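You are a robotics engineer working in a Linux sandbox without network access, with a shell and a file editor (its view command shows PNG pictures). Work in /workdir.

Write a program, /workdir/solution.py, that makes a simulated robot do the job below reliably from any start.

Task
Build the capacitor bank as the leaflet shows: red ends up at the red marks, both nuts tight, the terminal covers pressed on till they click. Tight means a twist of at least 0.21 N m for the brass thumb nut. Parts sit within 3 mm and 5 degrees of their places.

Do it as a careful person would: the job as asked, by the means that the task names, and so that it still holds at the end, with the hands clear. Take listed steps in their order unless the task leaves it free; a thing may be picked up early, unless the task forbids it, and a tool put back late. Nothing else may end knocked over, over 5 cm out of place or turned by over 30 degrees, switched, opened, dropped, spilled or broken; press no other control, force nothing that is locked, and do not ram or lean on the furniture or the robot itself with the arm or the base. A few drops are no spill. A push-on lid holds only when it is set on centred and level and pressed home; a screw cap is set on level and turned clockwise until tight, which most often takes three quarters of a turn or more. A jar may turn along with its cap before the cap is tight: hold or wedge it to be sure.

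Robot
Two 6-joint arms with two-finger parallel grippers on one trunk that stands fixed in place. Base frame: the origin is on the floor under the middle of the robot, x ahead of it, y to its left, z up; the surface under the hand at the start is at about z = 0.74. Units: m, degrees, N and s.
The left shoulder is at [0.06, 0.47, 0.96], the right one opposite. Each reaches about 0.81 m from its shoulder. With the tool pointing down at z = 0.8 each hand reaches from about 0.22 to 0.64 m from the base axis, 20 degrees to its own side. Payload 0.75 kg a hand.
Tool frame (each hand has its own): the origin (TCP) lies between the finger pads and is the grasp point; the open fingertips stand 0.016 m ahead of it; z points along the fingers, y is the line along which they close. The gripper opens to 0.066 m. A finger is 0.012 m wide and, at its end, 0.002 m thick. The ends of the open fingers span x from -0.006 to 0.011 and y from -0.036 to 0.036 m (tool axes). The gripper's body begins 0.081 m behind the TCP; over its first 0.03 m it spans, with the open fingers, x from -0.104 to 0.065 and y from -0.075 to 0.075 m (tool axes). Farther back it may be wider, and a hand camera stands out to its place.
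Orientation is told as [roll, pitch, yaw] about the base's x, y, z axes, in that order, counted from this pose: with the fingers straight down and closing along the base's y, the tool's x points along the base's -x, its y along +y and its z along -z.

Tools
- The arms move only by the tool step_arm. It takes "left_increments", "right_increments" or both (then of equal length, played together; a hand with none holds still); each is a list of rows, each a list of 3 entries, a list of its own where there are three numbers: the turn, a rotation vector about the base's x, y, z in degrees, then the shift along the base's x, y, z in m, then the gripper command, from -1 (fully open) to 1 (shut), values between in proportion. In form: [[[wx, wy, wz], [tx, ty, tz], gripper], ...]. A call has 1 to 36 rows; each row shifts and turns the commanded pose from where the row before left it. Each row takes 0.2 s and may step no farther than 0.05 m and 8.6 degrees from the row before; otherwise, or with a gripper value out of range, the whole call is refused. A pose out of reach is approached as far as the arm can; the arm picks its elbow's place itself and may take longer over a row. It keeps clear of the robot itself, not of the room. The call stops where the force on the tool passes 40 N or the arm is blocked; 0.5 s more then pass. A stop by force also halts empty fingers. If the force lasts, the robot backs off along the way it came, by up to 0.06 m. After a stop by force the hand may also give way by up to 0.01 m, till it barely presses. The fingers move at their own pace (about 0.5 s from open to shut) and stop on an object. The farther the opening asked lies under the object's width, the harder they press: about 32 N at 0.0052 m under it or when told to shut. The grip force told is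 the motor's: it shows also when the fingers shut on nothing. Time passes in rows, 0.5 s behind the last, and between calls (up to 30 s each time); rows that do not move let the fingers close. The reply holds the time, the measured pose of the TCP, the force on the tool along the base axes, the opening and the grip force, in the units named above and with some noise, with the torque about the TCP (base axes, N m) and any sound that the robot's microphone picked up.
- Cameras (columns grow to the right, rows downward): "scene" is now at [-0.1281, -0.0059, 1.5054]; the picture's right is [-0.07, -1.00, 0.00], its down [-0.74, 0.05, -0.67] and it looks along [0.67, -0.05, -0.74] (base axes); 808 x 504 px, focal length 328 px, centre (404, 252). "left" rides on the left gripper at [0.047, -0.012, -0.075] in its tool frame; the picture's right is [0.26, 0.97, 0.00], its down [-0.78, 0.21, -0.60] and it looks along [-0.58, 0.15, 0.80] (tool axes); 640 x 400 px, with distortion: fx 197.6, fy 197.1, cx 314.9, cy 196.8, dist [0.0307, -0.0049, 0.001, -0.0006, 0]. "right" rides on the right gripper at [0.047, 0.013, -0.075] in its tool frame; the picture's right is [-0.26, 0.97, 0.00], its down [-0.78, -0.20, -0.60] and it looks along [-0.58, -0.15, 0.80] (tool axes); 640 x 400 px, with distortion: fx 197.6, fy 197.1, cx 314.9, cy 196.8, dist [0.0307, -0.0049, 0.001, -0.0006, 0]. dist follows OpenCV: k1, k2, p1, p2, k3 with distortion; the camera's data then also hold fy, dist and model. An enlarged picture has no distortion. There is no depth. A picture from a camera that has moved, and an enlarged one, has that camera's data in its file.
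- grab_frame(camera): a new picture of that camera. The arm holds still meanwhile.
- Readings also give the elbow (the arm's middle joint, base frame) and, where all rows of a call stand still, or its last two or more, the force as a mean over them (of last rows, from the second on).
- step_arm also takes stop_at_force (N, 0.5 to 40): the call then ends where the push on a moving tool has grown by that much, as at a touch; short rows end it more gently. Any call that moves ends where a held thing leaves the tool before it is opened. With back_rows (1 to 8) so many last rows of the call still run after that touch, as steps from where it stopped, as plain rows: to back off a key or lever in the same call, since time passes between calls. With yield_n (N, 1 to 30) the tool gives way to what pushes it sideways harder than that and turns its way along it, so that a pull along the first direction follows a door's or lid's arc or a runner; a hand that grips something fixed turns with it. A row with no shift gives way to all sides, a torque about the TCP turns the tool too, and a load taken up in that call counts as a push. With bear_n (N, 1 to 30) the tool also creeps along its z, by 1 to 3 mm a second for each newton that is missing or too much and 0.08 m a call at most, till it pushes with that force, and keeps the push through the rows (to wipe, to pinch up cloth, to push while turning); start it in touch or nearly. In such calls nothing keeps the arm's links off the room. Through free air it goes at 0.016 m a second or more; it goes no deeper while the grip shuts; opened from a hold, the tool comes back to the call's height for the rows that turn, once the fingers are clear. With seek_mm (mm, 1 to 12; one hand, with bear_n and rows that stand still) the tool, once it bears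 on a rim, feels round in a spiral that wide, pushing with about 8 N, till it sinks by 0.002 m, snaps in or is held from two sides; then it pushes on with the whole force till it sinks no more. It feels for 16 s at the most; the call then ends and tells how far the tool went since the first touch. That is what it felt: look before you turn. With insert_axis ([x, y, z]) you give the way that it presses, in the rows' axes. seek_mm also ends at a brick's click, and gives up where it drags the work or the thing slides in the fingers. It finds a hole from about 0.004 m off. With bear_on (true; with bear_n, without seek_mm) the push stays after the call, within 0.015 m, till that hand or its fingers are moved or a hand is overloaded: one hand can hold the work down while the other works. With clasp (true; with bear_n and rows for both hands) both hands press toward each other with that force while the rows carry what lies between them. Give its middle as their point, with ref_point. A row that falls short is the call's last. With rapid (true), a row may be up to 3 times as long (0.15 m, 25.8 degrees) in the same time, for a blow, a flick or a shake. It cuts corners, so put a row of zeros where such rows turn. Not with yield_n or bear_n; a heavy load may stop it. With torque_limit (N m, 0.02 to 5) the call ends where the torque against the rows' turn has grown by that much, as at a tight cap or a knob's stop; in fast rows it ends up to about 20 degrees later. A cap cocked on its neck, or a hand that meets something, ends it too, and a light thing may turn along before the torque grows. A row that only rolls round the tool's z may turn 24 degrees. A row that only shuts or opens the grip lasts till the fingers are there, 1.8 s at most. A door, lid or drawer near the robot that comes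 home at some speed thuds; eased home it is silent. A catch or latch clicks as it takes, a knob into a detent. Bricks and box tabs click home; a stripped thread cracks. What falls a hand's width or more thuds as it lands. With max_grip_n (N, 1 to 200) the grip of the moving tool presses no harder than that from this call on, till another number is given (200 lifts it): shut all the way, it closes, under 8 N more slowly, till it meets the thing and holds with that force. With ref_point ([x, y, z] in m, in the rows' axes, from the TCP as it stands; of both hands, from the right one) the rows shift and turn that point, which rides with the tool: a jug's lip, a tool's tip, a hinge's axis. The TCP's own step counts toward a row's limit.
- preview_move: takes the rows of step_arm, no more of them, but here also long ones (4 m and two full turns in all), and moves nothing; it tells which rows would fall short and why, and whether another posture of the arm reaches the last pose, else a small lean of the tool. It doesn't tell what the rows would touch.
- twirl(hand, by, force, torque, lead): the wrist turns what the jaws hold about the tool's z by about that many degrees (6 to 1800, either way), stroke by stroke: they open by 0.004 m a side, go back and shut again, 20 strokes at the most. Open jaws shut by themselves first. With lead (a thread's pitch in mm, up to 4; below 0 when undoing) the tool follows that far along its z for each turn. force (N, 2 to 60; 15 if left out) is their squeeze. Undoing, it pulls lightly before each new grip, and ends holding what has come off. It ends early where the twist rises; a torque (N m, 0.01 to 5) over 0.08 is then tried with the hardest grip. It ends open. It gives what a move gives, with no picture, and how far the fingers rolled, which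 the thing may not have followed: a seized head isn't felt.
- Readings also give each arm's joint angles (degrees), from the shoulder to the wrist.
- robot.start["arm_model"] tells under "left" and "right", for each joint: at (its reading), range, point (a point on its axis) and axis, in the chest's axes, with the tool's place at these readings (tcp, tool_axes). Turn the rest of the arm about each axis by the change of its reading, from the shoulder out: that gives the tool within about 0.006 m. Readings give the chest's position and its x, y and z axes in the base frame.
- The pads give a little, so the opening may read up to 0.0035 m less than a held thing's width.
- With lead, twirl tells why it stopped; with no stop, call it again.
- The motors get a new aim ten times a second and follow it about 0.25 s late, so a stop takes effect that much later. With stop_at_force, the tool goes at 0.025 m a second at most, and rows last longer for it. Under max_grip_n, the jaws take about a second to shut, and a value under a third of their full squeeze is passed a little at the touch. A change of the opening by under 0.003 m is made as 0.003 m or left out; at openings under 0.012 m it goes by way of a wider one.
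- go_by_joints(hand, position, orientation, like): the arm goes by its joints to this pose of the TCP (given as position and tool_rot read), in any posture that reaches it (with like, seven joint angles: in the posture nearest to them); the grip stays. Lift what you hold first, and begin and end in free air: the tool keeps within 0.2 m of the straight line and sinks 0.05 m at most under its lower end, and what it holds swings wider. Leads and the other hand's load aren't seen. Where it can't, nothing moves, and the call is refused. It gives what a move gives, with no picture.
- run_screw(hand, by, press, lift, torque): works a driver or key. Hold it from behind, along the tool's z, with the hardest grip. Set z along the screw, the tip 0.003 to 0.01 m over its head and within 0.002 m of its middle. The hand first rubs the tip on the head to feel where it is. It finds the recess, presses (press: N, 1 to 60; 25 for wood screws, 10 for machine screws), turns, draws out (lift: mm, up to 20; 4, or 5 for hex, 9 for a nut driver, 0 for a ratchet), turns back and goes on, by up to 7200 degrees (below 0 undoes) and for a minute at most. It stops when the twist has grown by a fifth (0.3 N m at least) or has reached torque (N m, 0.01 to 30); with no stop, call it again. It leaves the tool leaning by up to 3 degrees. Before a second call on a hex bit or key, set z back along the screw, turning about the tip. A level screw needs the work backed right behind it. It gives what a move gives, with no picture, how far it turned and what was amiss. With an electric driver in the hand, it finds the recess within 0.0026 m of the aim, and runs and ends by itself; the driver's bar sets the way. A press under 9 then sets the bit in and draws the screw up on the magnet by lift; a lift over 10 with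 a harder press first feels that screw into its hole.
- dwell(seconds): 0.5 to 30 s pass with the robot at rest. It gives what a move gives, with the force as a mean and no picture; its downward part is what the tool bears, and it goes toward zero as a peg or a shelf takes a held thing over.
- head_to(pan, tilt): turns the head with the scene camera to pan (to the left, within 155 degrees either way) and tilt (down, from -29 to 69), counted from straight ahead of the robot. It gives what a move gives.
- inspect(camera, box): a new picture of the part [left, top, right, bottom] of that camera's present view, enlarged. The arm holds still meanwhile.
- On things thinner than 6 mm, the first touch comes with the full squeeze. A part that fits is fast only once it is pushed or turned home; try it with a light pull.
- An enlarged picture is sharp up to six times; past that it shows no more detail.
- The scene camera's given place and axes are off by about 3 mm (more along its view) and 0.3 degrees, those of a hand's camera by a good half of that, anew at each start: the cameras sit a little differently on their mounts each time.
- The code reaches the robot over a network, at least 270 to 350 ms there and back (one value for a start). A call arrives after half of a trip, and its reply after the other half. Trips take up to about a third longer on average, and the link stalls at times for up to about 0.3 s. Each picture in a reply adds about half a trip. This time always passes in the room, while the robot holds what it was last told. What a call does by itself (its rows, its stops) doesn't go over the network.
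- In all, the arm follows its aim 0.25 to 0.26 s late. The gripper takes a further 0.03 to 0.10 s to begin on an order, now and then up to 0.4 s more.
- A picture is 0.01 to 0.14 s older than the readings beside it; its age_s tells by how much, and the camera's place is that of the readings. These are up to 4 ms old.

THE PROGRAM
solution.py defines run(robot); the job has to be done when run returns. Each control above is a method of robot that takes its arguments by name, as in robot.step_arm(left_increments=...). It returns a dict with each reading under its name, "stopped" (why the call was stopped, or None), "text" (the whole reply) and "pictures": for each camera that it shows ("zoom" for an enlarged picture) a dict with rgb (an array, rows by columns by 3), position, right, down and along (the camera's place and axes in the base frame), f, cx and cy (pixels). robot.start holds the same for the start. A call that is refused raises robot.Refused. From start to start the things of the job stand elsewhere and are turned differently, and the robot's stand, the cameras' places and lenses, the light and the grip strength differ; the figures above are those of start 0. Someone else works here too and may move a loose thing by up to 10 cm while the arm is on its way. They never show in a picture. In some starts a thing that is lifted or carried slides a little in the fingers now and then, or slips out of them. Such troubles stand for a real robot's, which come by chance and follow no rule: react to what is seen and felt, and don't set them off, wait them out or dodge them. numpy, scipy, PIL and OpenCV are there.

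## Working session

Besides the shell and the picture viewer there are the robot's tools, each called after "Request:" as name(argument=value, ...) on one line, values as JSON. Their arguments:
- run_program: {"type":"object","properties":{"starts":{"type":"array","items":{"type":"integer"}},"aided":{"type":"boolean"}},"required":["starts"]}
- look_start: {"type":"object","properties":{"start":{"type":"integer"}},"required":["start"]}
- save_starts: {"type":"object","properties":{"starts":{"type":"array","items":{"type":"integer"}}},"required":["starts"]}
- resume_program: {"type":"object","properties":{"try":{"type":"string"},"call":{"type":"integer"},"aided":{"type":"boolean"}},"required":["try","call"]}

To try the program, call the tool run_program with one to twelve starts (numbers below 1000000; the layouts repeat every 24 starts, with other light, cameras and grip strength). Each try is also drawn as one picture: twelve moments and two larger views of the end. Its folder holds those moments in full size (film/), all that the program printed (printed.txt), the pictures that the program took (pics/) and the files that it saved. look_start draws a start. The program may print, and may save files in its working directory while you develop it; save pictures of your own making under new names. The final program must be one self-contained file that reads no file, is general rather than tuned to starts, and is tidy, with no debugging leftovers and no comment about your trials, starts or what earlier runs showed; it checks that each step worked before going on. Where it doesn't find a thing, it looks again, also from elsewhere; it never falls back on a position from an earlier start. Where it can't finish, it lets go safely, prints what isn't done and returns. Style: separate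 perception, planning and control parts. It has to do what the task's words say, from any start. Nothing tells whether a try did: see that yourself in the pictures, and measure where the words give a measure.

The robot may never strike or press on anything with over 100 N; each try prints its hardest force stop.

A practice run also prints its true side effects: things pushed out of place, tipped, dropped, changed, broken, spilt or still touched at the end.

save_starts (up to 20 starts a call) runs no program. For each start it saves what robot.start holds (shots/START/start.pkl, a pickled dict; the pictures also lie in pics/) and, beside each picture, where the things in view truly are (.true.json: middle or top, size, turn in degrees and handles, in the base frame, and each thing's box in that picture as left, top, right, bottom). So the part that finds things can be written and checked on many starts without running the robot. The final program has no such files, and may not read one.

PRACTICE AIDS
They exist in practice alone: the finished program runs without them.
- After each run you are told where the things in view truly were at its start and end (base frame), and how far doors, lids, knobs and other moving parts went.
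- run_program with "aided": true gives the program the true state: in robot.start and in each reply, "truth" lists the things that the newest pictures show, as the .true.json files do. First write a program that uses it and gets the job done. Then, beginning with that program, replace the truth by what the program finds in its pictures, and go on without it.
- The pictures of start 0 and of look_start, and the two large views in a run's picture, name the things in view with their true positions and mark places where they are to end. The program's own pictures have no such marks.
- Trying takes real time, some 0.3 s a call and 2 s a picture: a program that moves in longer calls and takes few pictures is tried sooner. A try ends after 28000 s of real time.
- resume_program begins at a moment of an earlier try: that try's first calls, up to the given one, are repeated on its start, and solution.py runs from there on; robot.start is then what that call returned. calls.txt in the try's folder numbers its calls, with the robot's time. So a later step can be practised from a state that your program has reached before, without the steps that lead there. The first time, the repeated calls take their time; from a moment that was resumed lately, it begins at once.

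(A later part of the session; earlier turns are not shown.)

```bash
cd /workdir/dev; wc -l src/*.py *.py; cat src/00_head.py src/10_shapes.py src/15_parts.py
```

```text
    95 src/00_head.py
   180 src/10_shapes.py
    80 src/15_parts.py
   284 src/20_vision.py
   150 src/25_finder.py
   105 src/40_arm.py
    70 src/45_room.py
   189 src/60_control.py
    93 src/70_job.py
    17 an1.py
    20 an10.py
    15 an2.py
     9 an3.py
    11 an4.py
    13 an4b.py
    16 an4c.py
    27 an6.py
    35 an6b.py
    25 an6c.py
    26 an9.py
    63 bundle.py
    25 cal0.py
    22 cal1.py
    38 cal2.py
    35 exp1.py
    32 exp2.py
    30 exp3.py
    21 exp4.py
    26 exp5.py
    24 exp6.py
    14 fing.py
    16 fing2.py
    12 hold.py
    31 hook.py
    32 kin.py
     7 leaf.py
    17 lib.py
    11 ls5.py
    40 mock.py
    28 ov0.py
    42 parts0.py
    33 parts1.py
    23 plot.py
    16 sheet.py
    28 simple.py
     2 stats.py
    24 t_find.py
    24 tools.py
    24 tri.py
    31 vis0.py
  2231 total
"""Builds the capacitor bank of the leaflet with two arms.

The file has five parts: geometry, the shapes of the parts, perception, planning and control.
Lengths are in metres and angles in radians, except in the shape tables, which are in millimetres.
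"""
import functools
import itertools

import cv2
import numpy as np
from scipy.spatial import ConvexHull
from scipy.spatial.transform import Rotation

cv2.setNumThreads(1)

# ======================================================================================
# Geometry
# ======================================================================================

MM = 1e-3
DEG = np.pi / 180
X, Y, Z = np.eye(3)


def unit(v):
    v = np.asarray(v, float)
    return v / np.maximum(np.linalg.norm(v, axis=-1, keepdims=True), 1e-12)


def size(v):
    return float(np.linalg.norm(v))


def turn(rotvec):
    return Rotation.from_rotvec(rotvec).as_matrix()


def rotvec(R):
    return Rotation.from_matrix(R).as_rotvec()


def swing(a, b):
    """The least rotation that takes direction a to direction b."""
    axis = np.cross(a, b)
    if size(axis) < 1e-9:
        axis = np.cross(a, X if abs(unit(a)[0]) < 0.9 else Y) * 1e-9
    return turn(unit(axis) * np.arctan2(size(axis), np.dot(a, b)))


def angle(a, b):
    return float(np.arctan2(size(np.cross(a, b)), np.dot(a, b)))


def pose(p=(0, 0, 0), R=None):
    T = np.eye(4)
    T[:3, 3] = p
    if R is not None:
        T[:3, :3] = R
    return T


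def inverse(T):
    return pose(-T[:3, :3].T @ T[:3, 3], T[:3, :3].T)


def carry(T, points):
    return np.asarray(points) @ T[:3, :3].T + T[:3, 3]


def shifted(T, shift):
    return pose(T[:3, 3] + shift, T[:3, :3])


def turned(T, R, pivot):
    return pose(pivot + R @ (T[:3, 3] - pivot), R @ T[:3, :3])


def nudged(T, twist):
    """T after a twist: a shift, then a rotation vector about T's origin, both in base axes."""
    return pose(T[:3, 3] + twist[:3], turn(twist[3:]) @ T[:3, :3])


def twist_between(A, B):
    return np.r_[B[:3, 3] - A[:3, 3], rotvec(B[:3, :3] @ A[:3, :3].T)]


def slack(shift_mm, turn_deg, axes=None):
    """How far a pose may be off, as columns of twists (one standard deviation each)."""
    spread = np.r_[np.ones(3) * shift_mm * MM, np.ones(3) * turn_deg * DEG]
    basis = np.kron(np.eye(2), np.eye(3) if axes is None else axes) * spread
    return basis[:, spread > 0]


def covariance(basis):
    return basis @ basis.T
# ======================================================================================
# Shapes of the parts (millimetres)
# ======================================================================================

# The colour qualities by which an edge is told from its background.
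PALE, DARK, RED, BLUE, GREEN, BRASS, STEEL = range(7)
NONE = -1
TELLING = [BLUE, RED, GREEN, BRASS, DARK, STEEL, PALE, NONE]   # of two tints that meet, the earlier tells more


class Drum:
    """An upright solid cylinder."""

    def __init__(self, x, y, radius, low, high):
        self.centre = np.array([x, y]) * MM
        self.radius, self.low, self.high = radius * MM, low * MM, high * MM

    def blocks(self, start, ray):
        flat, run = start[:, :2] - self.centre, ray[:, :2]
        a, b = (run * run).sum(1) + 1e-15, (flat * run).sum(1)
        root = b * b - a * ((flat * flat).sum(1) - self.radius ** 2)
        half = np.sqrt(np.maximum(root, 0))
        rise = np.where(np.abs(ray[:, 2]) < 1e-9, 1e-9, ray[:, 2])
        ends = (np.array([[self.low], [self.high]]) - start[:, 2]) / rise
        enter = np.maximum(np.maximum((-b - half) / a, ends.min(0)), 0)
        leave = np.minimum(np.minimum((-b + half) / a, ends.max(0)), 1)
        return (root > 0) & (enter < leave)

    def distance(self, points):
        side = np.linalg.norm(points[..., :2] - self.centre, axis=-1) - self.radius
        end = np.maximum(self.low - points[..., 2], points[..., 2] - self.high)
        return np.hypot(np.maximum(side, 0), np.maximum(end, 0)) + np.minimum(np.maximum(side, end), 0)

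    def surface(self, step):
        heights = np.linspace(self.low, self.high, int((self.high - self.low) / step) + 2)
        rings = [(self.radius, z) for z in heights] + [(r, z) for r in np.arange(0, self.radius, step) for z in heights[[0, -1]]]
        return np.array([(*(self.centre + r * np.array([np.cos(a), np.sin(a)])), z)
                         for r, z in rings for a in np.arange(0, 2 * np.pi, step / max(r, step))])


class Hull:
    """A convex solid, which may have upright round holes (x, y, radius)."""

    def __init__(self, corners, holes=(), margin=0.0):
        self.corners = np.array(corners, float) * MM
        self.planes = np.unique(ConvexHull(self.corners).equations.round(7), axis=0)
        self.planes[:, 3] -= margin * MM
        self.holes = np.array(holes, float).reshape(-1, 3) * MM

    def blocks(self, start, ray):
        height = start @ self.planes[:, :3].T + self.planes[:, 3]
        rate = ray @ self.planes[:, :3].T
        at = -height / np.where(np.abs(rate) < 1e-12, 1e-12, rate)
        enter = np.where(rate <= -1e-12, at, 0).max(1).clip(0)
        leave = np.where(rate > -1e-12, at, 1).min(1).clip(None, 1)
        hit = enter < leave
        for x, y, radius in self.holes:
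            ends = [start[:, :2] + t[:, None] * ray[:, :2] - (x, y) for t in (enter, leave)]
            hit &= np.linalg.norm(ends, axis=2).max(0) > radius
        return hit

    def distance(self, points):
        return (points @ self.planes[:, :3].T + self.planes[:, 3]).max(-1)

    def surface(self, step):
        points = [self.corners]
        for triangle in self.corners[ConvexHull(self.corners).simplices]:
            count = int(size(np.ptp(triangle, axis=0)) / step * 1.5) + 1
            points.append(np.array([(i, j, count - i - j) for i in range(count + 1) for j in range(count + 1 - i)])
                          @ triangle / count)
        points = np.vstack(points)
        return points[np.unique(np.round(points / step), axis=0, return_index=True)[1]]


def box(xs, ys, zs, holes=(), margin=0.0):
    return Hull(list(itertools.product(xs, ys, zs)), holes, margin)


def rectangle(x, y, half_x, half_y, corner=0.0, step=3.0):
    """Samples of an outline: places, outward normals and lengths."""
    rows = []
    for normal in np.array([[1.0, 0], [0, 1], [-1, 0], [0, -1]]):
        along = np.array([-normal[1], normal[0]])
        out, half = (half_x, half_y - corner) if normal[0] else (half_y, half_x - corner)
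        count = max(1, round(2 * half / step))
        for s in (np.arange(count) + 0.5) / count * 2 - 1:
            rows.append([*((x, y) + normal * out + along * s * half), *normal, 2 * half / count])
        if corner:
            slant = unit(normal + along)
            rows.append([*((x, y) + normal * (out - corner) + along * half + slant * corner), *slant, corner])
    return np.array(rows)


def circle(x, y, radius, step=3.0, hole=False):
    count = max(16, round(2 * np.pi * radius / step))
    around = np.arange(count) * 2 * np.pi / count
    radial = np.c_[np.cos(around), np.sin(around)]
    return np.c_[(x, y) + radius * radial, -radial if hole else radial, np.full(count, 2 * np.pi * radius / count)]


class Shape:
    """The edges, round flanks and solids of a part, in its own frame."""

    def __init__(self):
        self.edges = np.zeros((0, 22))
        self.flanks = []
        self.solids = []

    def probes(self):
        """Points all over the surface, the closer the smaller the solid."""
        return np.vstack([solid.surface(0.006 if len(self.edges) else 0.012) for solid in self.solids])

    def bounds(self):
        return self.probes.min(0), self.probes.max(0)

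    def distance(self, points):
        return np.min([solid.distance(points) for solid in self.solids], 0)

    def add_edge(self, outline, z, first, second, crease=NONE):
        """An edge between two faces, each given as (normal, way into the face, tint).

        The directions are (outward, upward) pairs. Where both faces show, the first has more of the crease's tint.
        """
        count = len(outline)
        out = np.c_[outline[:, 2:4], np.zeros(count)]
        directions = [d[0] * out + d[1] * Z for face in (first, second) for d in face[:2]]
        rows = np.c_[outline[:, :2] * MM, np.full(count, z * MM), np.cross(Z, out), np.hstack(directions),
                     np.tile([first[2], second[2], crease], (count, 1)), outline[:, 4] * MM]
        self.edges = np.vstack([self.edges, rows])

    def add_paint(self, outline, z, tint):
        self.add_edge(outline, z, ((0, 1), (-1, 0), tint), ((0, 1), (1, 0), NONE), tint)

    def add_plate(self, half_x, half_y, corner, low, high, tint, holes=(), step=3.0, crease=PALE, foot=None):
        foot = tint if foot is None else foot
        for outline in [rectangle(0, 0, half_x, half_y, corner, step)] + [circle(*h, step, True) for h in holes]:
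            self.add_edge(outline, high, ((0, 1), (-1, 0), tint), ((1, 0), (0, -1), foot), crease)
            self.add_edge(outline, low, ((0, -1), (-1, 0), tint), ((1, 0), (0, 1), foot))
        self.solids.append(box((-half_x, half_x), (-half_y, half_y), (low, high), holes))
        return self

    def add_lathe(self, profile, y=0.0, step=3.0):
        """A round body. The profile runs upward as (radius, z, tint of the face that begins there)."""
        faces = []
        for (r0, z0, tint), (r1, z1, _) in zip(profile, profile[1:]):
            run = unit([r1 - r0, z1 - z0])
            faces.append(((run[1], -run[0]), run, tint))
            if z1 > z0:
                self.solids.append(Drum(0, y, min(r0, r1), z0, z1))
            if r0 == r1 and z1 - z0 > 2.5 and tint != NONE:
                self.flanks.append((y * MM, r0 * MM, z0 * MM, z1 * MM, tint, step * MM))
        for (radius, z, _), below, above in zip(profile[1:], faces, faces[1:]):
            pair = sorted([(below[0], -below[1], below[2]), above], key=lambda face: TELLING.index(face[2]))
            crease = pair[0][2] if pair[0][2] != pair[1][2] else NONE
            self.add_edge(circle(0, y, radius, step), z, *pair, crease)
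        return self

    def outline(self, eye):
        """The edges that face a camera at eye: places, tangents, ways into the part, tints and lengths."""
        e = self.edges
        sight = unit(eye - e[:, :3])
        first, second = (e[:, 6:9] * sight).sum(1), (e[:, 12:15] * sight).sum(1)
        tint = np.where(first > 0, np.where(second > 0, e[:, 20], e[:, 18]), np.where(second > 0, e[:, 19], NONE))
        lift = unit(e[:, 6:9] + e[:, 12:15])
        flatter = np.where((first > second)[:, None], e[:, 9:12], -e[:, 15:18])
        inward = np.where((np.minimum(first, second) > 0)[:, None], flatter, -lift)
        rows = [np.c_[e[:, :6], inward, lift, tint, e[:, 21]][tint != NONE]]
        for y, radius, low, high, tint, step in self.flanks:
            away = eye[:2] - (0, y)
            if size(away) > radius * 1.05:
                count = max(2, round((high - low) / step))
                for side in (-1, 1):
                    around = np.arctan2(away[1], away[0]) + side * np.arccos(radius / size(away))
                    out = np.array([np.cos(around), np.sin(around), 0])
                    row = np.tile(np.r_[radius * out + y * Y, Z, -out, out, tint, (high - low) / count], (count, 1))
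                    row[:, 2] = low + (np.arange(count) + 0.5) / count * (high - low)
                    rows.append(row)
        return np.vstack(rows)
# The holder's frame: origin on its floor, y along the row of cells toward the red end, z up.
SLOTS = [130 - 52 * k for k in range(6)]
POSTS = (184, -184)
POST_TOP = 118


def holder_shape():
    shape = Shape().add_plate(37.2, 204.3, 5, -14, 0, DARK, step=8, crease=NONE, foot=NONE)
    for side in (-1, 1):
        for y in POSTS:
            shape.add_paint(rectangle(25 * side, y, 8.2, 16.2), 0, RED if y > 0 else PALE)
        for y in SLOTS[0::2]:
            long, short = rectangle(33 * side, y, 1.4, 8.2, step=2), rectangle(33 * side, y, 4.5, 1.4, step=1.5)
            shape.add_paint(long[np.abs(long[:, 1] - y) > 2.5], 0, RED)
            shape.add_paint(short[np.abs(short[:, 0] - 33 * side) > 2.5], 0, RED)
        for y in SLOTS[1::2]:
            shape.add_paint(rectangle(33 * side, y, 1.4, 8.2, step=2), 0, PALE)
        shape.solids += [box((21 * side, 28 * side), (y - 11, y + 11), (0, 15)) for y in SLOTS]
    for y in POSTS:
        shape.add_lathe([(8.8, 0, DARK), (8.8, 64, DARK), (3.9, 64, STEEL), (3.9, POST_TOP - 2, STEEL),
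                         (2, POST_TOP, STEEL), (0, POST_TOP, NONE)], y)
    return shape


def cell_shape():
    """Origin in the middle, z toward the red end."""
    return Shape().add_lathe([
        (0, -44, STEEL), (6, -44, STEEL), (6, -40, STEEL), (13, -40, STEEL), (13, -38, STEEL), (21.2, -38, STEEL),
        (22.9, -36.2, STEEL), (22.9, -25.9, BLUE), (22.9, 25.9, RED), (22.9, 36.2, RED), (21.2, 38, RED),
        (13, 38, STEEL), (13, 40, STEEL), (6, 40, STEEL), (6, 44, STEEL), (0, 44, NONE)])


def terminal_shape(tint):
    return Shape().add_lathe([(0, 0, BRASS), (13.8, 0, BRASS), (13.8, 4.5, BRASS), (13, 5, BRASS), (8.85, 5, tint),
                              (8.85, 15.6, tint), (6.85, 17.6, tint), (3.9, 17.6, BRASS), (3.9, 31.5, BRASS),
                              (2, 33.3, BRASS), (0, 33.3, NONE)], step=2)


def cover_shape(tint):
    return Shape().add_lathe([(0, 0, tint), (10, 0, tint), (10, 17, tint), (8.75, 20.8, tint), (0, 20.8, NONE)], step=2)


def finger_shape(side):
    """One finger in the tool's frame, with the hand shut."""
    shape = Shape()
    blade = [(6, 0, 18), (-6, 0, 18), (6, 2.5, 18), (-6, 2.5, 18), (18, 7, -36), (22, 19.5, -38), (-33, 10, -54),
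             (-33, 26, -54), (20, 8, -59), (20, 26, -59)]
    knuckle = [(x, y, z) for x, z in [(18, -36), (24, -42), (26, -51), (23, -57), (0, -57)] for y in (8, 26)]
    root = itertools.product((-23, 21), (8, 26), (-57, -90))
    shape.solids = [Hull(np.array(list(corners)) * (1, side, 1), margin=1.0) for corners in (blade, knuckle, root)]
    return shape


def blocks(*solids):
    """A shape without edges: it only hides things and stands in the way."""
    shape = Shape()
    shape.solids = list(solids)
    return shape


POST_HOLES = [(0, y, 4.7) for y in POSTS]
SHAPES = {
    "holder": holder_shape(),
    "cell": cell_shape(),
    "link": Shape().add_plate(11.9, 39, 3, -2.5, 2.5, STEEL, [(0, 26, 6.8), (0, -26, 6.8)], crease=STEEL, foot=NONE),
    "spacer": Shape().add_plate(29, 198, 4, -3, 3, PALE, [(0, y, 23.7) for y in SLOTS] + POST_HOLES, 5, foot=NONE),
    "bar": Shape().add_plate(17, 198, 4, -5, 5, GREEN, [(0, 130, 10.5), (0, -130, 10.5)] + POST_HOLES, 5),
    "red terminal": terminal_shape(RED),
    "white terminal": terminal_shape(STEEL),
    "nut": Shape().add_lathe([(0, 0, NONE), (8, 0, NONE), (8, 3.8, NONE), (13.55, 3.8, BRASS), (13.55, 13, BRASS),
                              (4.3, 13, STEEL), (0, 13, NONE)], step=2),
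    "red cover": cover_shape(RED),
    "black cover": cover_shape(DARK),
}
FINGERS = {side: finger_shape(side) for side in (-1, 1)}
HAND = blocks(box((-104, 65), (-75, 75), (-111, -81)), box((-60, 45), (-40, 40), (-230, -111)),
              box((38, 65), (-25, 25), (-81, -64)))
LIMB = blocks(box((-32, 32), (-32, 32), (-25, 325)))
DECK = blocks(box((-400, 185), (-700, 700), (700, 835)))   # the robot's own, in the base frame
LEAFLET = blocks(Hull([(x, y, z) for x, z in [(211, -14), (355, 256), (355, -14)] for y in (-212, 212)]))   # from the holder
```

```bash
cd /workdir/dev; cat src/20_vision.py src/25_finder.py
```

```text
# ======================================================================================
# Perception: fitting shapes to pictures
# ======================================================================================

class Body:
    """A thing with a shape and a believed pose in the base frame."""

    def __init__(self, shape, T, kind=""):
        self.shape, self.T, self.kind = shape, T, kind

    @property
    def p(self):
        return self.T[:3, 3]

    @property
    def axis(self):
        return self.T[:3, 2]


def tints(rgb):
    """The colour qualities of white-balanced pixels (0 to 1), in the order of their numbers."""
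    r, g, b = rgb[..., 0], rgb[..., 1], rgb[..., 2]
    warm = np.minimum(r, g)
    low, high = np.minimum(warm, b), np.maximum(np.maximum(r, g), b)
    scale = 1 / (high + 0.06)
    pale = 0.45 * np.log(low + 0.04)
    return np.stack([pale, -0.45 * np.log(high + 0.04),
                     np.maximum((r - np.maximum(g, b)) * scale - 0.15, 0),
                     np.maximum((b - np.maximum(r, g)) * scale, 0),
                     np.maximum((g - np.maximum(r, b)) * scale, 0) * 2,
                     np.maximum((warm - b - 2 * np.maximum(g - r, 0)) * scale, 0) * 1.2,
                     pale], -1)


def greyness(rgb):
    """1 for pixels without colour, 0 for those with a clear one."""
    return np.clip((0.42 - np.ptp(rgb, axis=-1) / (rgb.max(-1) + 0.1)) / 0.14, 0, 1)


class View:
    """A picture. Its camera sits at mount in the frame T, which is the hand for a hand's camera."""

    def __init__(self, picture, T, mount, white=(1, 1, 1)):
        self.rgb = picture["rgb"].astype(np.float32) / (255 * np.array(white, np.float32))
        self.focal = np.array([picture["f"], picture.get("fy", picture["f"])])
        self.centre = np.array([picture["cx"], picture["cy"]]) - 0.5
        self.bend = picture.get("dist")
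        self.T, self.mount = T, mount
        self.screens = []   # bodies that only hide others

    @property
    def camera(self):
        return self.T @ self.mount

    def project(self, points):
        """Pixels of points; those behind or far beside the camera come out far off the picture."""
        local = carry(inverse(self.camera), points)
        flat = local[..., :2] / np.maximum(local[..., 2:], 1e-4)
        if self.bend is not None:
            k1, k2, p1, p2, _ = self.bend
            a, b = flat[..., 0], flat[..., 1]
            square = np.minimum(a * a + b * b, 5.0)
            flat = flat * (1 + k1 * square + k2 * square ** 2)[..., None] + np.stack(
                [2 * p1 * a * b + p2 * (square + 2 * a * a), p1 * (square + 2 * b * b) + 2 * p2 * a * b], -1
            ) * (square < 5.0)[..., None]
        return np.where(local[..., 2:] > 1e-3, flat * self.focal + self.centre, -1e4)

    def rays(self, pixels):
        flat = (np.array(pixels, float) - self.centre) / self.focal
        if self.bend is not None:
            flat = cv2.undistortPoints(flat.reshape(-1, 1, 2), np.eye(3), np.array(self.bend)).reshape(flat.shape)
        return unit(np.concatenate([flat, np.ones_like(flat[..., :1])], -1) @ self.camera[:3, :3].T)

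    def on_level(self, pixels, z):
        rays, eye = self.rays(pixels), self.camera[:3, 3]
        return eye + rays * (z - eye[2]) / rays[..., 2:]

    def inside(self, pixels, border=3):
        return ((pixels > border) & (pixels < np.array(self.rgb.shape[1::-1]) - 1 - border)).all(-1)

    def sample(self, pixels):
        pixels = pixels.astype(np.float32)
        return cv2.remap(self.rgb, pixels[..., 0], pixels[..., 1], cv2.INTER_LINEAR, borderMode=cv2.BORDER_REPLICATE)

    def hidden(self, points, bodies):
        covered = np.zeros(len(points), bool)
        for body in list(bodies) + self.screens:
            back = inverse(body.T)
            open_ones = np.flatnonzero(~covered)
            start = carry(back, points[open_ones])
            ray = carry(back, self.camera[:3, 3]) - start
            for solid in body.shape.solids:
                covered[open_ones[solid.blocks(start, ray)]] = True
        return covered


class Trace:
    """The edges of some bodies that should show in a view."""

    def __init__(self, view, bodies, others=()):
        self.view, self.bodies = view, bodies
        eye = view.camera[:3, 3]
        rows = [body.shape.outline(carry(inverse(body.T), eye)) for body in bodies]
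        self.owner = np.repeat(np.arange(len(bodies)), [len(r) for r in rows])
        self.rows = np.vstack(rows)
        self.update()
        self.keep(view.inside(self.pixels) & (self.weight > 0.02))
        lifted = self.points + 0.5 * MM * (self.world[:, 3] + unit(eye - self.points))
        self.keep(~view.hidden(lifted, list(bodies) + [b for b in others if b not in bodies]))

    def keep(self, chosen):
        self.rows, self.owner = self.rows[chosen], self.owner[chosen]
        self.update()

    def update(self):
        """Projects the edges anew from the present poses."""
        poses = np.array([body.T for body in self.bodies])[self.owner]
        self.world = np.einsum("nij,nkj->nki", poses[:, :3, :3], self.rows[:, :12].reshape(-1, 4, 3))
        self.points = self.world[:, 0] + poses[:, :3, 3]
        self.tint = self.rows[:, 12].astype(int)
        self.pixels = self.view.project(self.points)
        along, inward = (self.view.project(self.points + 1e-4 * self.world[:, k]) - self.pixels for k in (1, 2))
        self.normal = unit(along[:, ::-1] * (1, -1))
        self.normal *= np.where((self.normal * inward).sum(1) < 0, -1, 1)[:, None]
        self.weight = np.minimum(np.linalg.norm(along, axis=1) / 1e-4 * self.rows[:, 13] / 5, 1.5)

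    @property
    def keys(self):
        """For each edge: its tint * 8 + the direction of its normal, in eighths of a turn."""
        return self.tint * 8 + np.round(np.arctan2(self.normal[:, 1], self.normal[:, 0]) / (np.pi / 4)).astype(int) % 8

    def motion(self, thing):
        """How the pixels move with a twist of a body or of the view (rows by 2 by 6)."""
        camera = self.view.camera
        local = carry(inverse(camera), self.points)
        per_shift = (camera[:3, :2].T[None] - (local[:, :2] / local[:, 2:])[:, :, None] * camera[:3, 2]) \
            * (self.view.focal[0] / local[:, 2])[:, None, None]
        rates = np.concatenate([per_shift, np.cross((self.points - thing.T[:3, 3])[:, None], per_shift)], 2)
        if thing is self.view:
            return -rates
        return rates * np.array([body is thing for body in self.bodies])[self.owner][:, None, None]

    def match(self, reach):
        """Looks for each edge along its normal. Gives the offsets in pixels and how sure each is (0 to 1)."""
        if not len(self.rows):
            return np.zeros(0), np.zeros(0)
        stride = 0.5 if reach < 5 else 1.0
        pad, near = int(2 / stride), int(1 / stride)
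        steps = np.arange(-round(reach / stride) - pad, round(reach / stride) + pad + 1) * stride
        line = self.pixels[:, None] + steps[:, None] * self.normal[:, None]
        aside = 1.1 * (self.normal[:, ::-1] * (1, -1))[:, None]
        colours = sum(self.view.sample(line + k * aside) for k in (-1, 0, 1)) / 3
        quality = np.take_along_axis(tints(colours), self.tint[:, None, None], 2)[..., 0]
        count, span = len(steps) - 2 * pad, int(np.ceil(1.5 / stride))

        def change(values, offset, width):
            return values[:, pad + offset + width:][:, :count] - values[:, pad + offset - width:][:, :count]

        rise = change(quality, 0, span)
        rise = np.where((self.tint == STEEL)[:, None], np.abs(rise) * greyness(colours[:, 2 * pad:]), rise)
        before, here, after = (np.linalg.norm(change(colours, k, near), axis=2) for k in (-1, 0, 1))
        sure = np.clip((rise - 0.02) / 0.13, 0, 1) * ((here >= before) & (here >= after) & (here > 0.025))
        offsets = steps[pad:-pad]
        best = np.argmax(sure * (1 + np.clip(rise, 0, 0.6)) * np.exp(-(offsets / reach) ** 2), 1)
        before, here, after, sure = (a[np.arange(len(best)), best] for a in (before, here, after, sure))
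        fine = 0.5 * (before - after) / np.minimum(before - 2 * here + after, -1e-6)
        return offsets[best] + stride * np.clip(fine, -0.5, 0.5), sure

    def support(self, body=None, tolerance=1.2):
        """The share of the edges that the picture bears out, and how much edge is in sight."""
        offsets, sure = self.match(2.5)
        weight = self.weight * np.array([body in (None, b) for b in self.bodies])[self.owner]
        seen = (np.abs(offsets) < tolerance) * np.minimum(2 * sure, 1)
        telling = weight * np.where(self.tint == STEEL, 0.35, 1)
        return float(telling @ seen / (telling.sum() + 1e-6)), float(weight.sum())


def refine(views, bodies, free, others=(), reaches=(6, 3, 2), priors=None):
    """Moves the free things ({view or body: slack}) till the bodies' edges lie on those in the pictures.

    The slack counts from the pose in priors, or else from the present one. Gives the traces and, for each free
    thing, the covariance of its twist.
    """
    origin = {thing: (priors or {}).get(thing, thing.T) for thing in free}
    ends = np.cumsum([0] + [basis.shape[1] for basis in free.values()])
    part = {thing: slice(a, b) for thing, a, b in zip(free, ends, ends[1:])}
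    x = np.concatenate([np.linalg.lstsq(basis, twist_between(origin[thing], thing.T), rcond=None)[0]
                        for thing, basis in free.items()])
    for number, reach in enumerate(reaches):
        if number in (0, len(reaches) - 1):
            traces = [Trace(view, bodies, others) for view in views]
        for _ in range(2):
            rates, offsets, weights = [], [], []
            for trace in traces:
                offset, sure = trace.match(reach)
                rates.append(np.hstack([np.einsum("ni,nij->nj", trace.normal, trace.motion(thing)) @ basis
                                        for thing, basis in free.items()]))
                offsets.append(offset)
                weights.append(sure * trace.weight / 0.45 ** 2)
            rates, offsets, weights = np.vstack(rates), np.concatenate(offsets), np.concatenate(weights)
            step = np.zeros(len(x))
            for width in np.array([0.6, 0.4, 0.25, 0.25]) * reach:
                robust = weights / (1 + ((offsets - rates @ step) / width) ** 2) ** 2
                firmness = rates.T @ (rates * robust[:, None]) + np.eye(len(x))
                step = np.linalg.solve(firmness, rates.T @ (robust * offsets) - x)
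            x = x + step
            for thing, basis in free.items():
                thing.T = nudged(origin[thing], basis @ x[part[thing]])
            for trace in traces:
                trace.update()
    spread = np.linalg.inv(firmness)
    return traces, {thing: basis @ spread[part[thing], part[thing]] @ basis.T for thing, basis in free.items()}


def edge_distances(view, window, keys, shrink):
    """For each key (tint * 8 + direction): the distance from each pixel of the window to such an edge."""
    (left, top), (right, bottom) = window
    patch = cv2.resize(view.rgb[top:bottom, left:right], None, fx=1 / shrink, fy=1 / shrink,
                       interpolation=cv2.INTER_AREA)
    qualities = tints(cv2.GaussianBlur(patch, (0, 0), 0.8))
    maps = np.zeros((len(keys),) + patch.shape[:2], np.float32)
    for tint in set(keys // 8):
        dx, dy = (cv2.Sobel(qualities[..., tint] * 1000, cv2.CV_32F, a, 1 - a) for a in (1, 0))
        rows, columns = np.nonzero(cv2.Canny(dx.astype(np.int16), dy.astype(np.int16), 200, 330, L2gradient=True))
        heading = np.arctan2(dy[rows, columns], dx[rows, columns])
        for index in np.flatnonzero(keys // 8 == tint):
            way = keys[index] % 8 * np.pi / 4
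            agree = np.cos(heading - way)
            chosen = agree > 0.78
            if tint == STEEL:
                within = patch[(rows + round(2 * np.sin(way))).clip(0, len(patch) - 1),
                               (columns + round(2 * np.cos(way))).clip(0, patch.shape[1] - 1)]
                chosen = (np.abs(agree) > 0.78) & (greyness(within) > 0.5)
            clear = np.ones(patch.shape[:2], np.uint8)
            clear[rows[chosen], columns[chosen]] = 0
            maps[index] = np.minimum(cv2.distanceTransform(clear, cv2.DIST_L2, 3), 100) * shrink
    return maps


def search(view, bodies, thing, basis, others=(), count=1200):
    """Moves one thing (the view or a body), within its slack, to where the edges fit best."""
    trace = Trace(view, bodies, others)
    if len(trace.rows) < 8:
        return
    dice = np.random.default_rng(0)
    if len(trace.rows) > 220:
        trace.keep(dice.choice(len(trace.rows), 220, replace=False, p=trace.weight / trace.weight.sum()))
        trace.weight = np.ones(220)
    rates = trace.motion(thing) @ basis
    metric = np.einsum("nij,nik->jk", rates, rates) / len(rates)
    spread = np.sqrt(np.trace(metric))
    if spread < 1.5:
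        return
    limit = np.array(view.rgb.shape[1::-1])
    window = np.clip([trace.pixels.min(0) - 3 * spread - 8, trace.pixels.max(0) + 3 * spread + 8], 0, limit).astype(int)
    keys, layer = np.unique(trace.keys, return_inverse=True)
    shrink = 2 if np.prod(window[1] - window[0]) > 90000 else 1
    maps = edge_distances(view, window, keys, shrink)
    weight = trace.weight / trace.weight.sum()
    flat_rates = rates.reshape(-1, basis.shape[1]).T.astype(np.float32) / shrink
    base = ((trace.pixels - window[0] + 0.5) / shrink).astype(np.float32)

    def cost(tries, cap):
        at = (base + (tries.astype(np.float32) @ flat_rates).reshape(len(tries), -1, 2)).astype(np.int32)
        far = maps[layer, at[..., 1].clip(0, maps.shape[1] - 1), at[..., 0].clip(0, maps.shape[2] - 1)]
        return np.minimum(far / cap, 1) @ weight + 0.004 * (tries ** 2).sum(1)

    tries = dice.normal(size=(count, basis.shape[1])) * dice.uniform(0.3, 1.6, (count, 1))
    for cap in np.geomspace(max(0.7 * spread, 3.0), 2.5, 7):
        best = tries[np.argsort(cost(tries, cap))[:24]]
        stride = np.linalg.cholesky(np.linalg.inv(np.eye(len(metric)) * 4 + metric / (0.25 * cap) ** 2))
        steps = dice.normal(size=(count // 2, len(metric))) * dice.uniform(0.3, 1.5, (count // 2, 1))
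        tries = np.vstack([best, best[dice.integers(24, size=count // 2)] + steps @ stride.T])
    thing.T = nudged(thing.T, basis @ tries[np.argmin(cost(tries, 2.5))])


def locate(view, bodies, thing, basis, others=(), also=None):
    """Searches for the pose of one thing and refines it, along with the things in also ({thing: slack})."""
    priors = {thing: thing.T}
    search(view, bodies, thing, basis, others)
    (trace,), spreads = refine([view], bodies, {thing: basis, **(also or {})}, others, priors=priors)
    return trace, spreads[thing]


# ======================================================================================
# Perception: finding the parts on the table
# ======================================================================================

TABLE = 0.74
BENCH = np.array([[0.20, -0.66], [0.78, 0.40]])   # the corners of the stretch of table that is searched
COUNTS = {"holder": 1, "bar": 1, "spacer": 1, "cell": 6, "link": 5, "red terminal": 1, "white terminal": 1, "nut": 2,
          "red cover": 1, "black cover": 1}
ON_SIDE = turn(Y * np.pi / 2)
UPSIDE_DOWN = turn(X * np.pi)


def rest_poses(kind, fallen=False):
    """The ways in which a part may lie over the base's origin: as it was laid out, or after a fall."""
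    def ways(height, R=np.eye(3), yaws=(0,)):
        return [pose((0, 0, TABLE + height * MM), turn(Z * yaw * DEG) @ R) for yaw in yaws]

    if kind == "holder":
        return ways(14, yaws=[a + b for a in (0, 180) for b in range(-6, 7, 3)])
    if kind in ("spacer", "bar"):
        return ways(20, yaws=range(-90, 90, 3) if fallen else range(-9, 10, 3))
    if kind == "cell":
        return ways(52) + ways(52, UPSIDE_DOWN) + ways(23, ON_SIDE, range(0, 360, 18))
    if kind == "link":
        return ways(2.5 if fallen else 16.5, yaws=range(0, 180, 12))
    if not fallen:
        return ways(0)
    if kind == "nut":
        return ways(13, UPSIDE_DOWN) + ways(13.5, ON_SIDE, range(0, 360, 30))
    if kind.endswith("cover"):
        return ways(20.8, UPSIDE_DOWN) + ways(10, ON_SIDE, range(0, 360, 30))
    return ways(13, turn(Y * 108 * DEG), range(0, 360, 24))


def lying_slack(body, shift_mm, yaw_deg, height_mm=1.0, tilt_deg=0.3):
    """The slack of a thing that lies on something level."""
    return slack(np.array([shift_mm, shift_mm, height_mm]), np.array([tilt_deg, tilt_deg, yaw_deg]))


def stitch(wide, tiles):
    """Joins enlarged pictures, given by their boxes, into one, with the brightness of the wide picture."""
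    boxes = np.array(list(tiles))
    zoom = round(next(iter(tiles.values()))["f"] / wide["f"])
    left, top = boxes[:, :2].min(0)
    rgb = np.zeros((*(boxes[:, 2:].max(0) - (left, top))[::-1] * zoom, 3), np.float32)
    for (x0, y0, x1, y1), tile in tiles.items():
        model = wide["rgb"][y0:y1, x0:x1]
        small = cv2.resize(tile["rgb"], model.shape[1::-1], interpolation=cv2.INTER_AREA)
        fair = np.maximum(model, small).max(2) < 245
        gain = (model[fair].sum(0) + 1.0) / (small[fair].sum(0) + 1.0)
        rgb[(y0 - top) * zoom:(y1 - top) * zoom, (x0 - left) * zoom:(x1 - left) * zoom] = tile["rgb"] * gain
    return dict(wide, rgb=rgb, f=wide["f"] * zoom, cx=(wide["cx"] - left) * zoom, cy=(wide["cy"] - top) * zoom)


def white_of(view):
    """The colour in which a camera sees the pale table."""
    spots = np.stack(np.meshgrid(*np.linspace(*BENCH, 60).T, [TABLE]), -1).reshape(-1, 3)
    pixels = view.project(spots)
    colours = view.sample(pixels[view.inside(pixels)][None])[0]
    colours = colours[(colours.max(1) < 0.98) & (colours.min(1) > 0.55 * colours.max(1))]
    white = np.median(colours[colours.sum(1) >= np.median(colours.sum(1))], 0) if len(colours) > 30 else np.ones(3)
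    return white / white.max()


def overlap(a, b):
    """Whether two bodies take up the same room."""
    return size(a.p - b.p) < 18 * MM or any(one.shape.distance(carry(inverse(one.T), other.p + 3 * MM * Z)) < 0
                                            for one, other in ((a, b), (b, a)))


def level_grid(half, step):
    steps = np.arange(-half, half + step / 2, step)
    return np.stack(np.meshgrid(steps, steps, [0]), -1).reshape(-1, 3)


class Finder:
    """Searches a view for parts, by the distance of their edges from those in the picture."""

    PATCH, STEP, SHRINK = 0.15, 0.005, 2

    def __init__(self, view):
        self.view = view
        self.maps = edge_distances(view, ((0, 0), view.rgb.shape[1::-1]), np.arange(56), self.SHRINK)

    def misfit(self, points, keys, offsets, reach):
        """How far the edge points, at each offset, lie from like edges in the picture: 0 to 1 at reach."""
        view = self.view
        local = carry(inverse(view.camera), points).astype(np.float32) \
            + (offsets @ view.camera[:3, :3]).astype(np.float32)[:, None]
        columns, rows = (((local[..., k] / local[..., 2] * view.focal[k] + view.centre[k] + 0.5) / self.SHRINK)
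                         .astype(np.int32).clip(0, self.maps.shape[2 - k] - 1) for k in (0, 1))
        return np.minimum(self.maps[keys, rows, columns] / (reach * view.focal[0] / local[0, 0, 2]), 1).mean(1)

    def guesses(self, kind, rests, area, screens):
        """Poses that a kind of part may have within an area, the likeliest first."""
        dice, coarse, fine = np.random.default_rng(0), [], []
        offsets = level_grid(self.PATCH / 2, self.STEP)
        for x, y in itertools.product(*(np.arange(a, b, self.PATCH) + self.PATCH / 2 for a, b in area.T)):
            spots = offsets + (x, y, rests[0][2, 3] + 0.012)
            taken = self.view.hidden(spots, screens) | (spots[:, :2] > area[1]).any(1) \
                | ~self.view.inside(self.view.project(spots))
            for rest in rests:
                body = Body(SHAPES[kind], shifted(rest, (x, y, 0)))
                trace = Trace(self.view, [body])
                if len(trace.rows) < 12 or taken.all():
                    continue
                trace.keep(dice.choice(len(trace.rows), 64, p=trace.weight / trace.weight.sum()))
                cost = self.misfit(trace.points, trace.keys, offsets, 1.4 * self.STEP) + taken
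                for _ in range(6):
                    best = np.argmin(cost)
                    coarse.append((cost[best], shifted(body.T, offsets[best]), trace.points - body.p, trace.keys))
                    cost[np.abs(offsets - offsets[best]).max(1) < 0.015] = 1
        offsets = level_grid(self.STEP, self.STEP / 4)
        for _, T, spokes, keys in sorted(coarse, key=lambda item: item[0])[:400]:
            yaws = [turn(Z * k * min(0.002 / np.abs(spokes).max(), 0.06)) for k in range(-3, 4)]
            cost = np.array([self.misfit(T[:3, 3] + spokes @ R.T, keys, offsets, 0.5 * self.STEP) for R in yaws])
            yaw, best = np.unravel_index(np.argmin(cost), cost.shape)
            fine.append((cost.min(), shifted(turned(T, yaws[yaw], T[:3, 3]), offsets[best])))
        return [T for _, T in sorted(fine, key=lambda item: item[0])]

    def mark(self, body, others):
        """How well the picture bears a body out; a half-hidden one counts for less."""
        share, in_sight = Trace(self.view, [body], others).support()
        return share * np.interp(in_sight / (Trace(self.view, [body]).weight.sum() + 1e-6), (0, 0.4, 1), (0, 0.8, 1))

    def find(self, kind, count, known, area=BENCH, fallen=False):
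        """Up to count parts of a kind, other than the known bodies."""
        long = kind in ("holder", "spacer", "bar")
        tried, pool, sure = [], [], []
        for T in self.guesses(kind, rest_poses(kind, fallen), area, [b for b in known if not len(b.shape.edges)]):
            body = Body(SHAPES[kind], T, kind)
            if sum(size(T[:3, 3] - p) < 0.015 for p in tried) > 2 or any(overlap(body, b) for b in known + sure):
                continue
            tried.append(body.p)
            locate(self.view, [body], body, lying_slack(body, 3, 1.5 if long else 8), known + sure)
            if not any(overlap(body, b) for b in known):
                pool.append(body)
                if self.mark(body, known + sure) > {"cell": 0.68, "link": 0.8}.get(kind, 0.88 if long else 0.75) and not any(overlap(body, b) for b in sure):
                    sure.append(body)
            if len(sure) == count or len(tried) > 12 + 6 * count:
                break
        found = []
        while pool and len(found) < count:
            marks = [self.mark(body, known + found) for body in pool]
            note(kind, np.sort(marks)[::-1][:3], len(tried), pool[np.argmax(marks)].p)  #DEV
            if max(marks) < (0.7 if kind == "link" else 0.55):
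                break
            found.append(pool[np.argmax(marks)])
            pool = [body for body in pool if not overlap(body, found[-1])]
        return found
```

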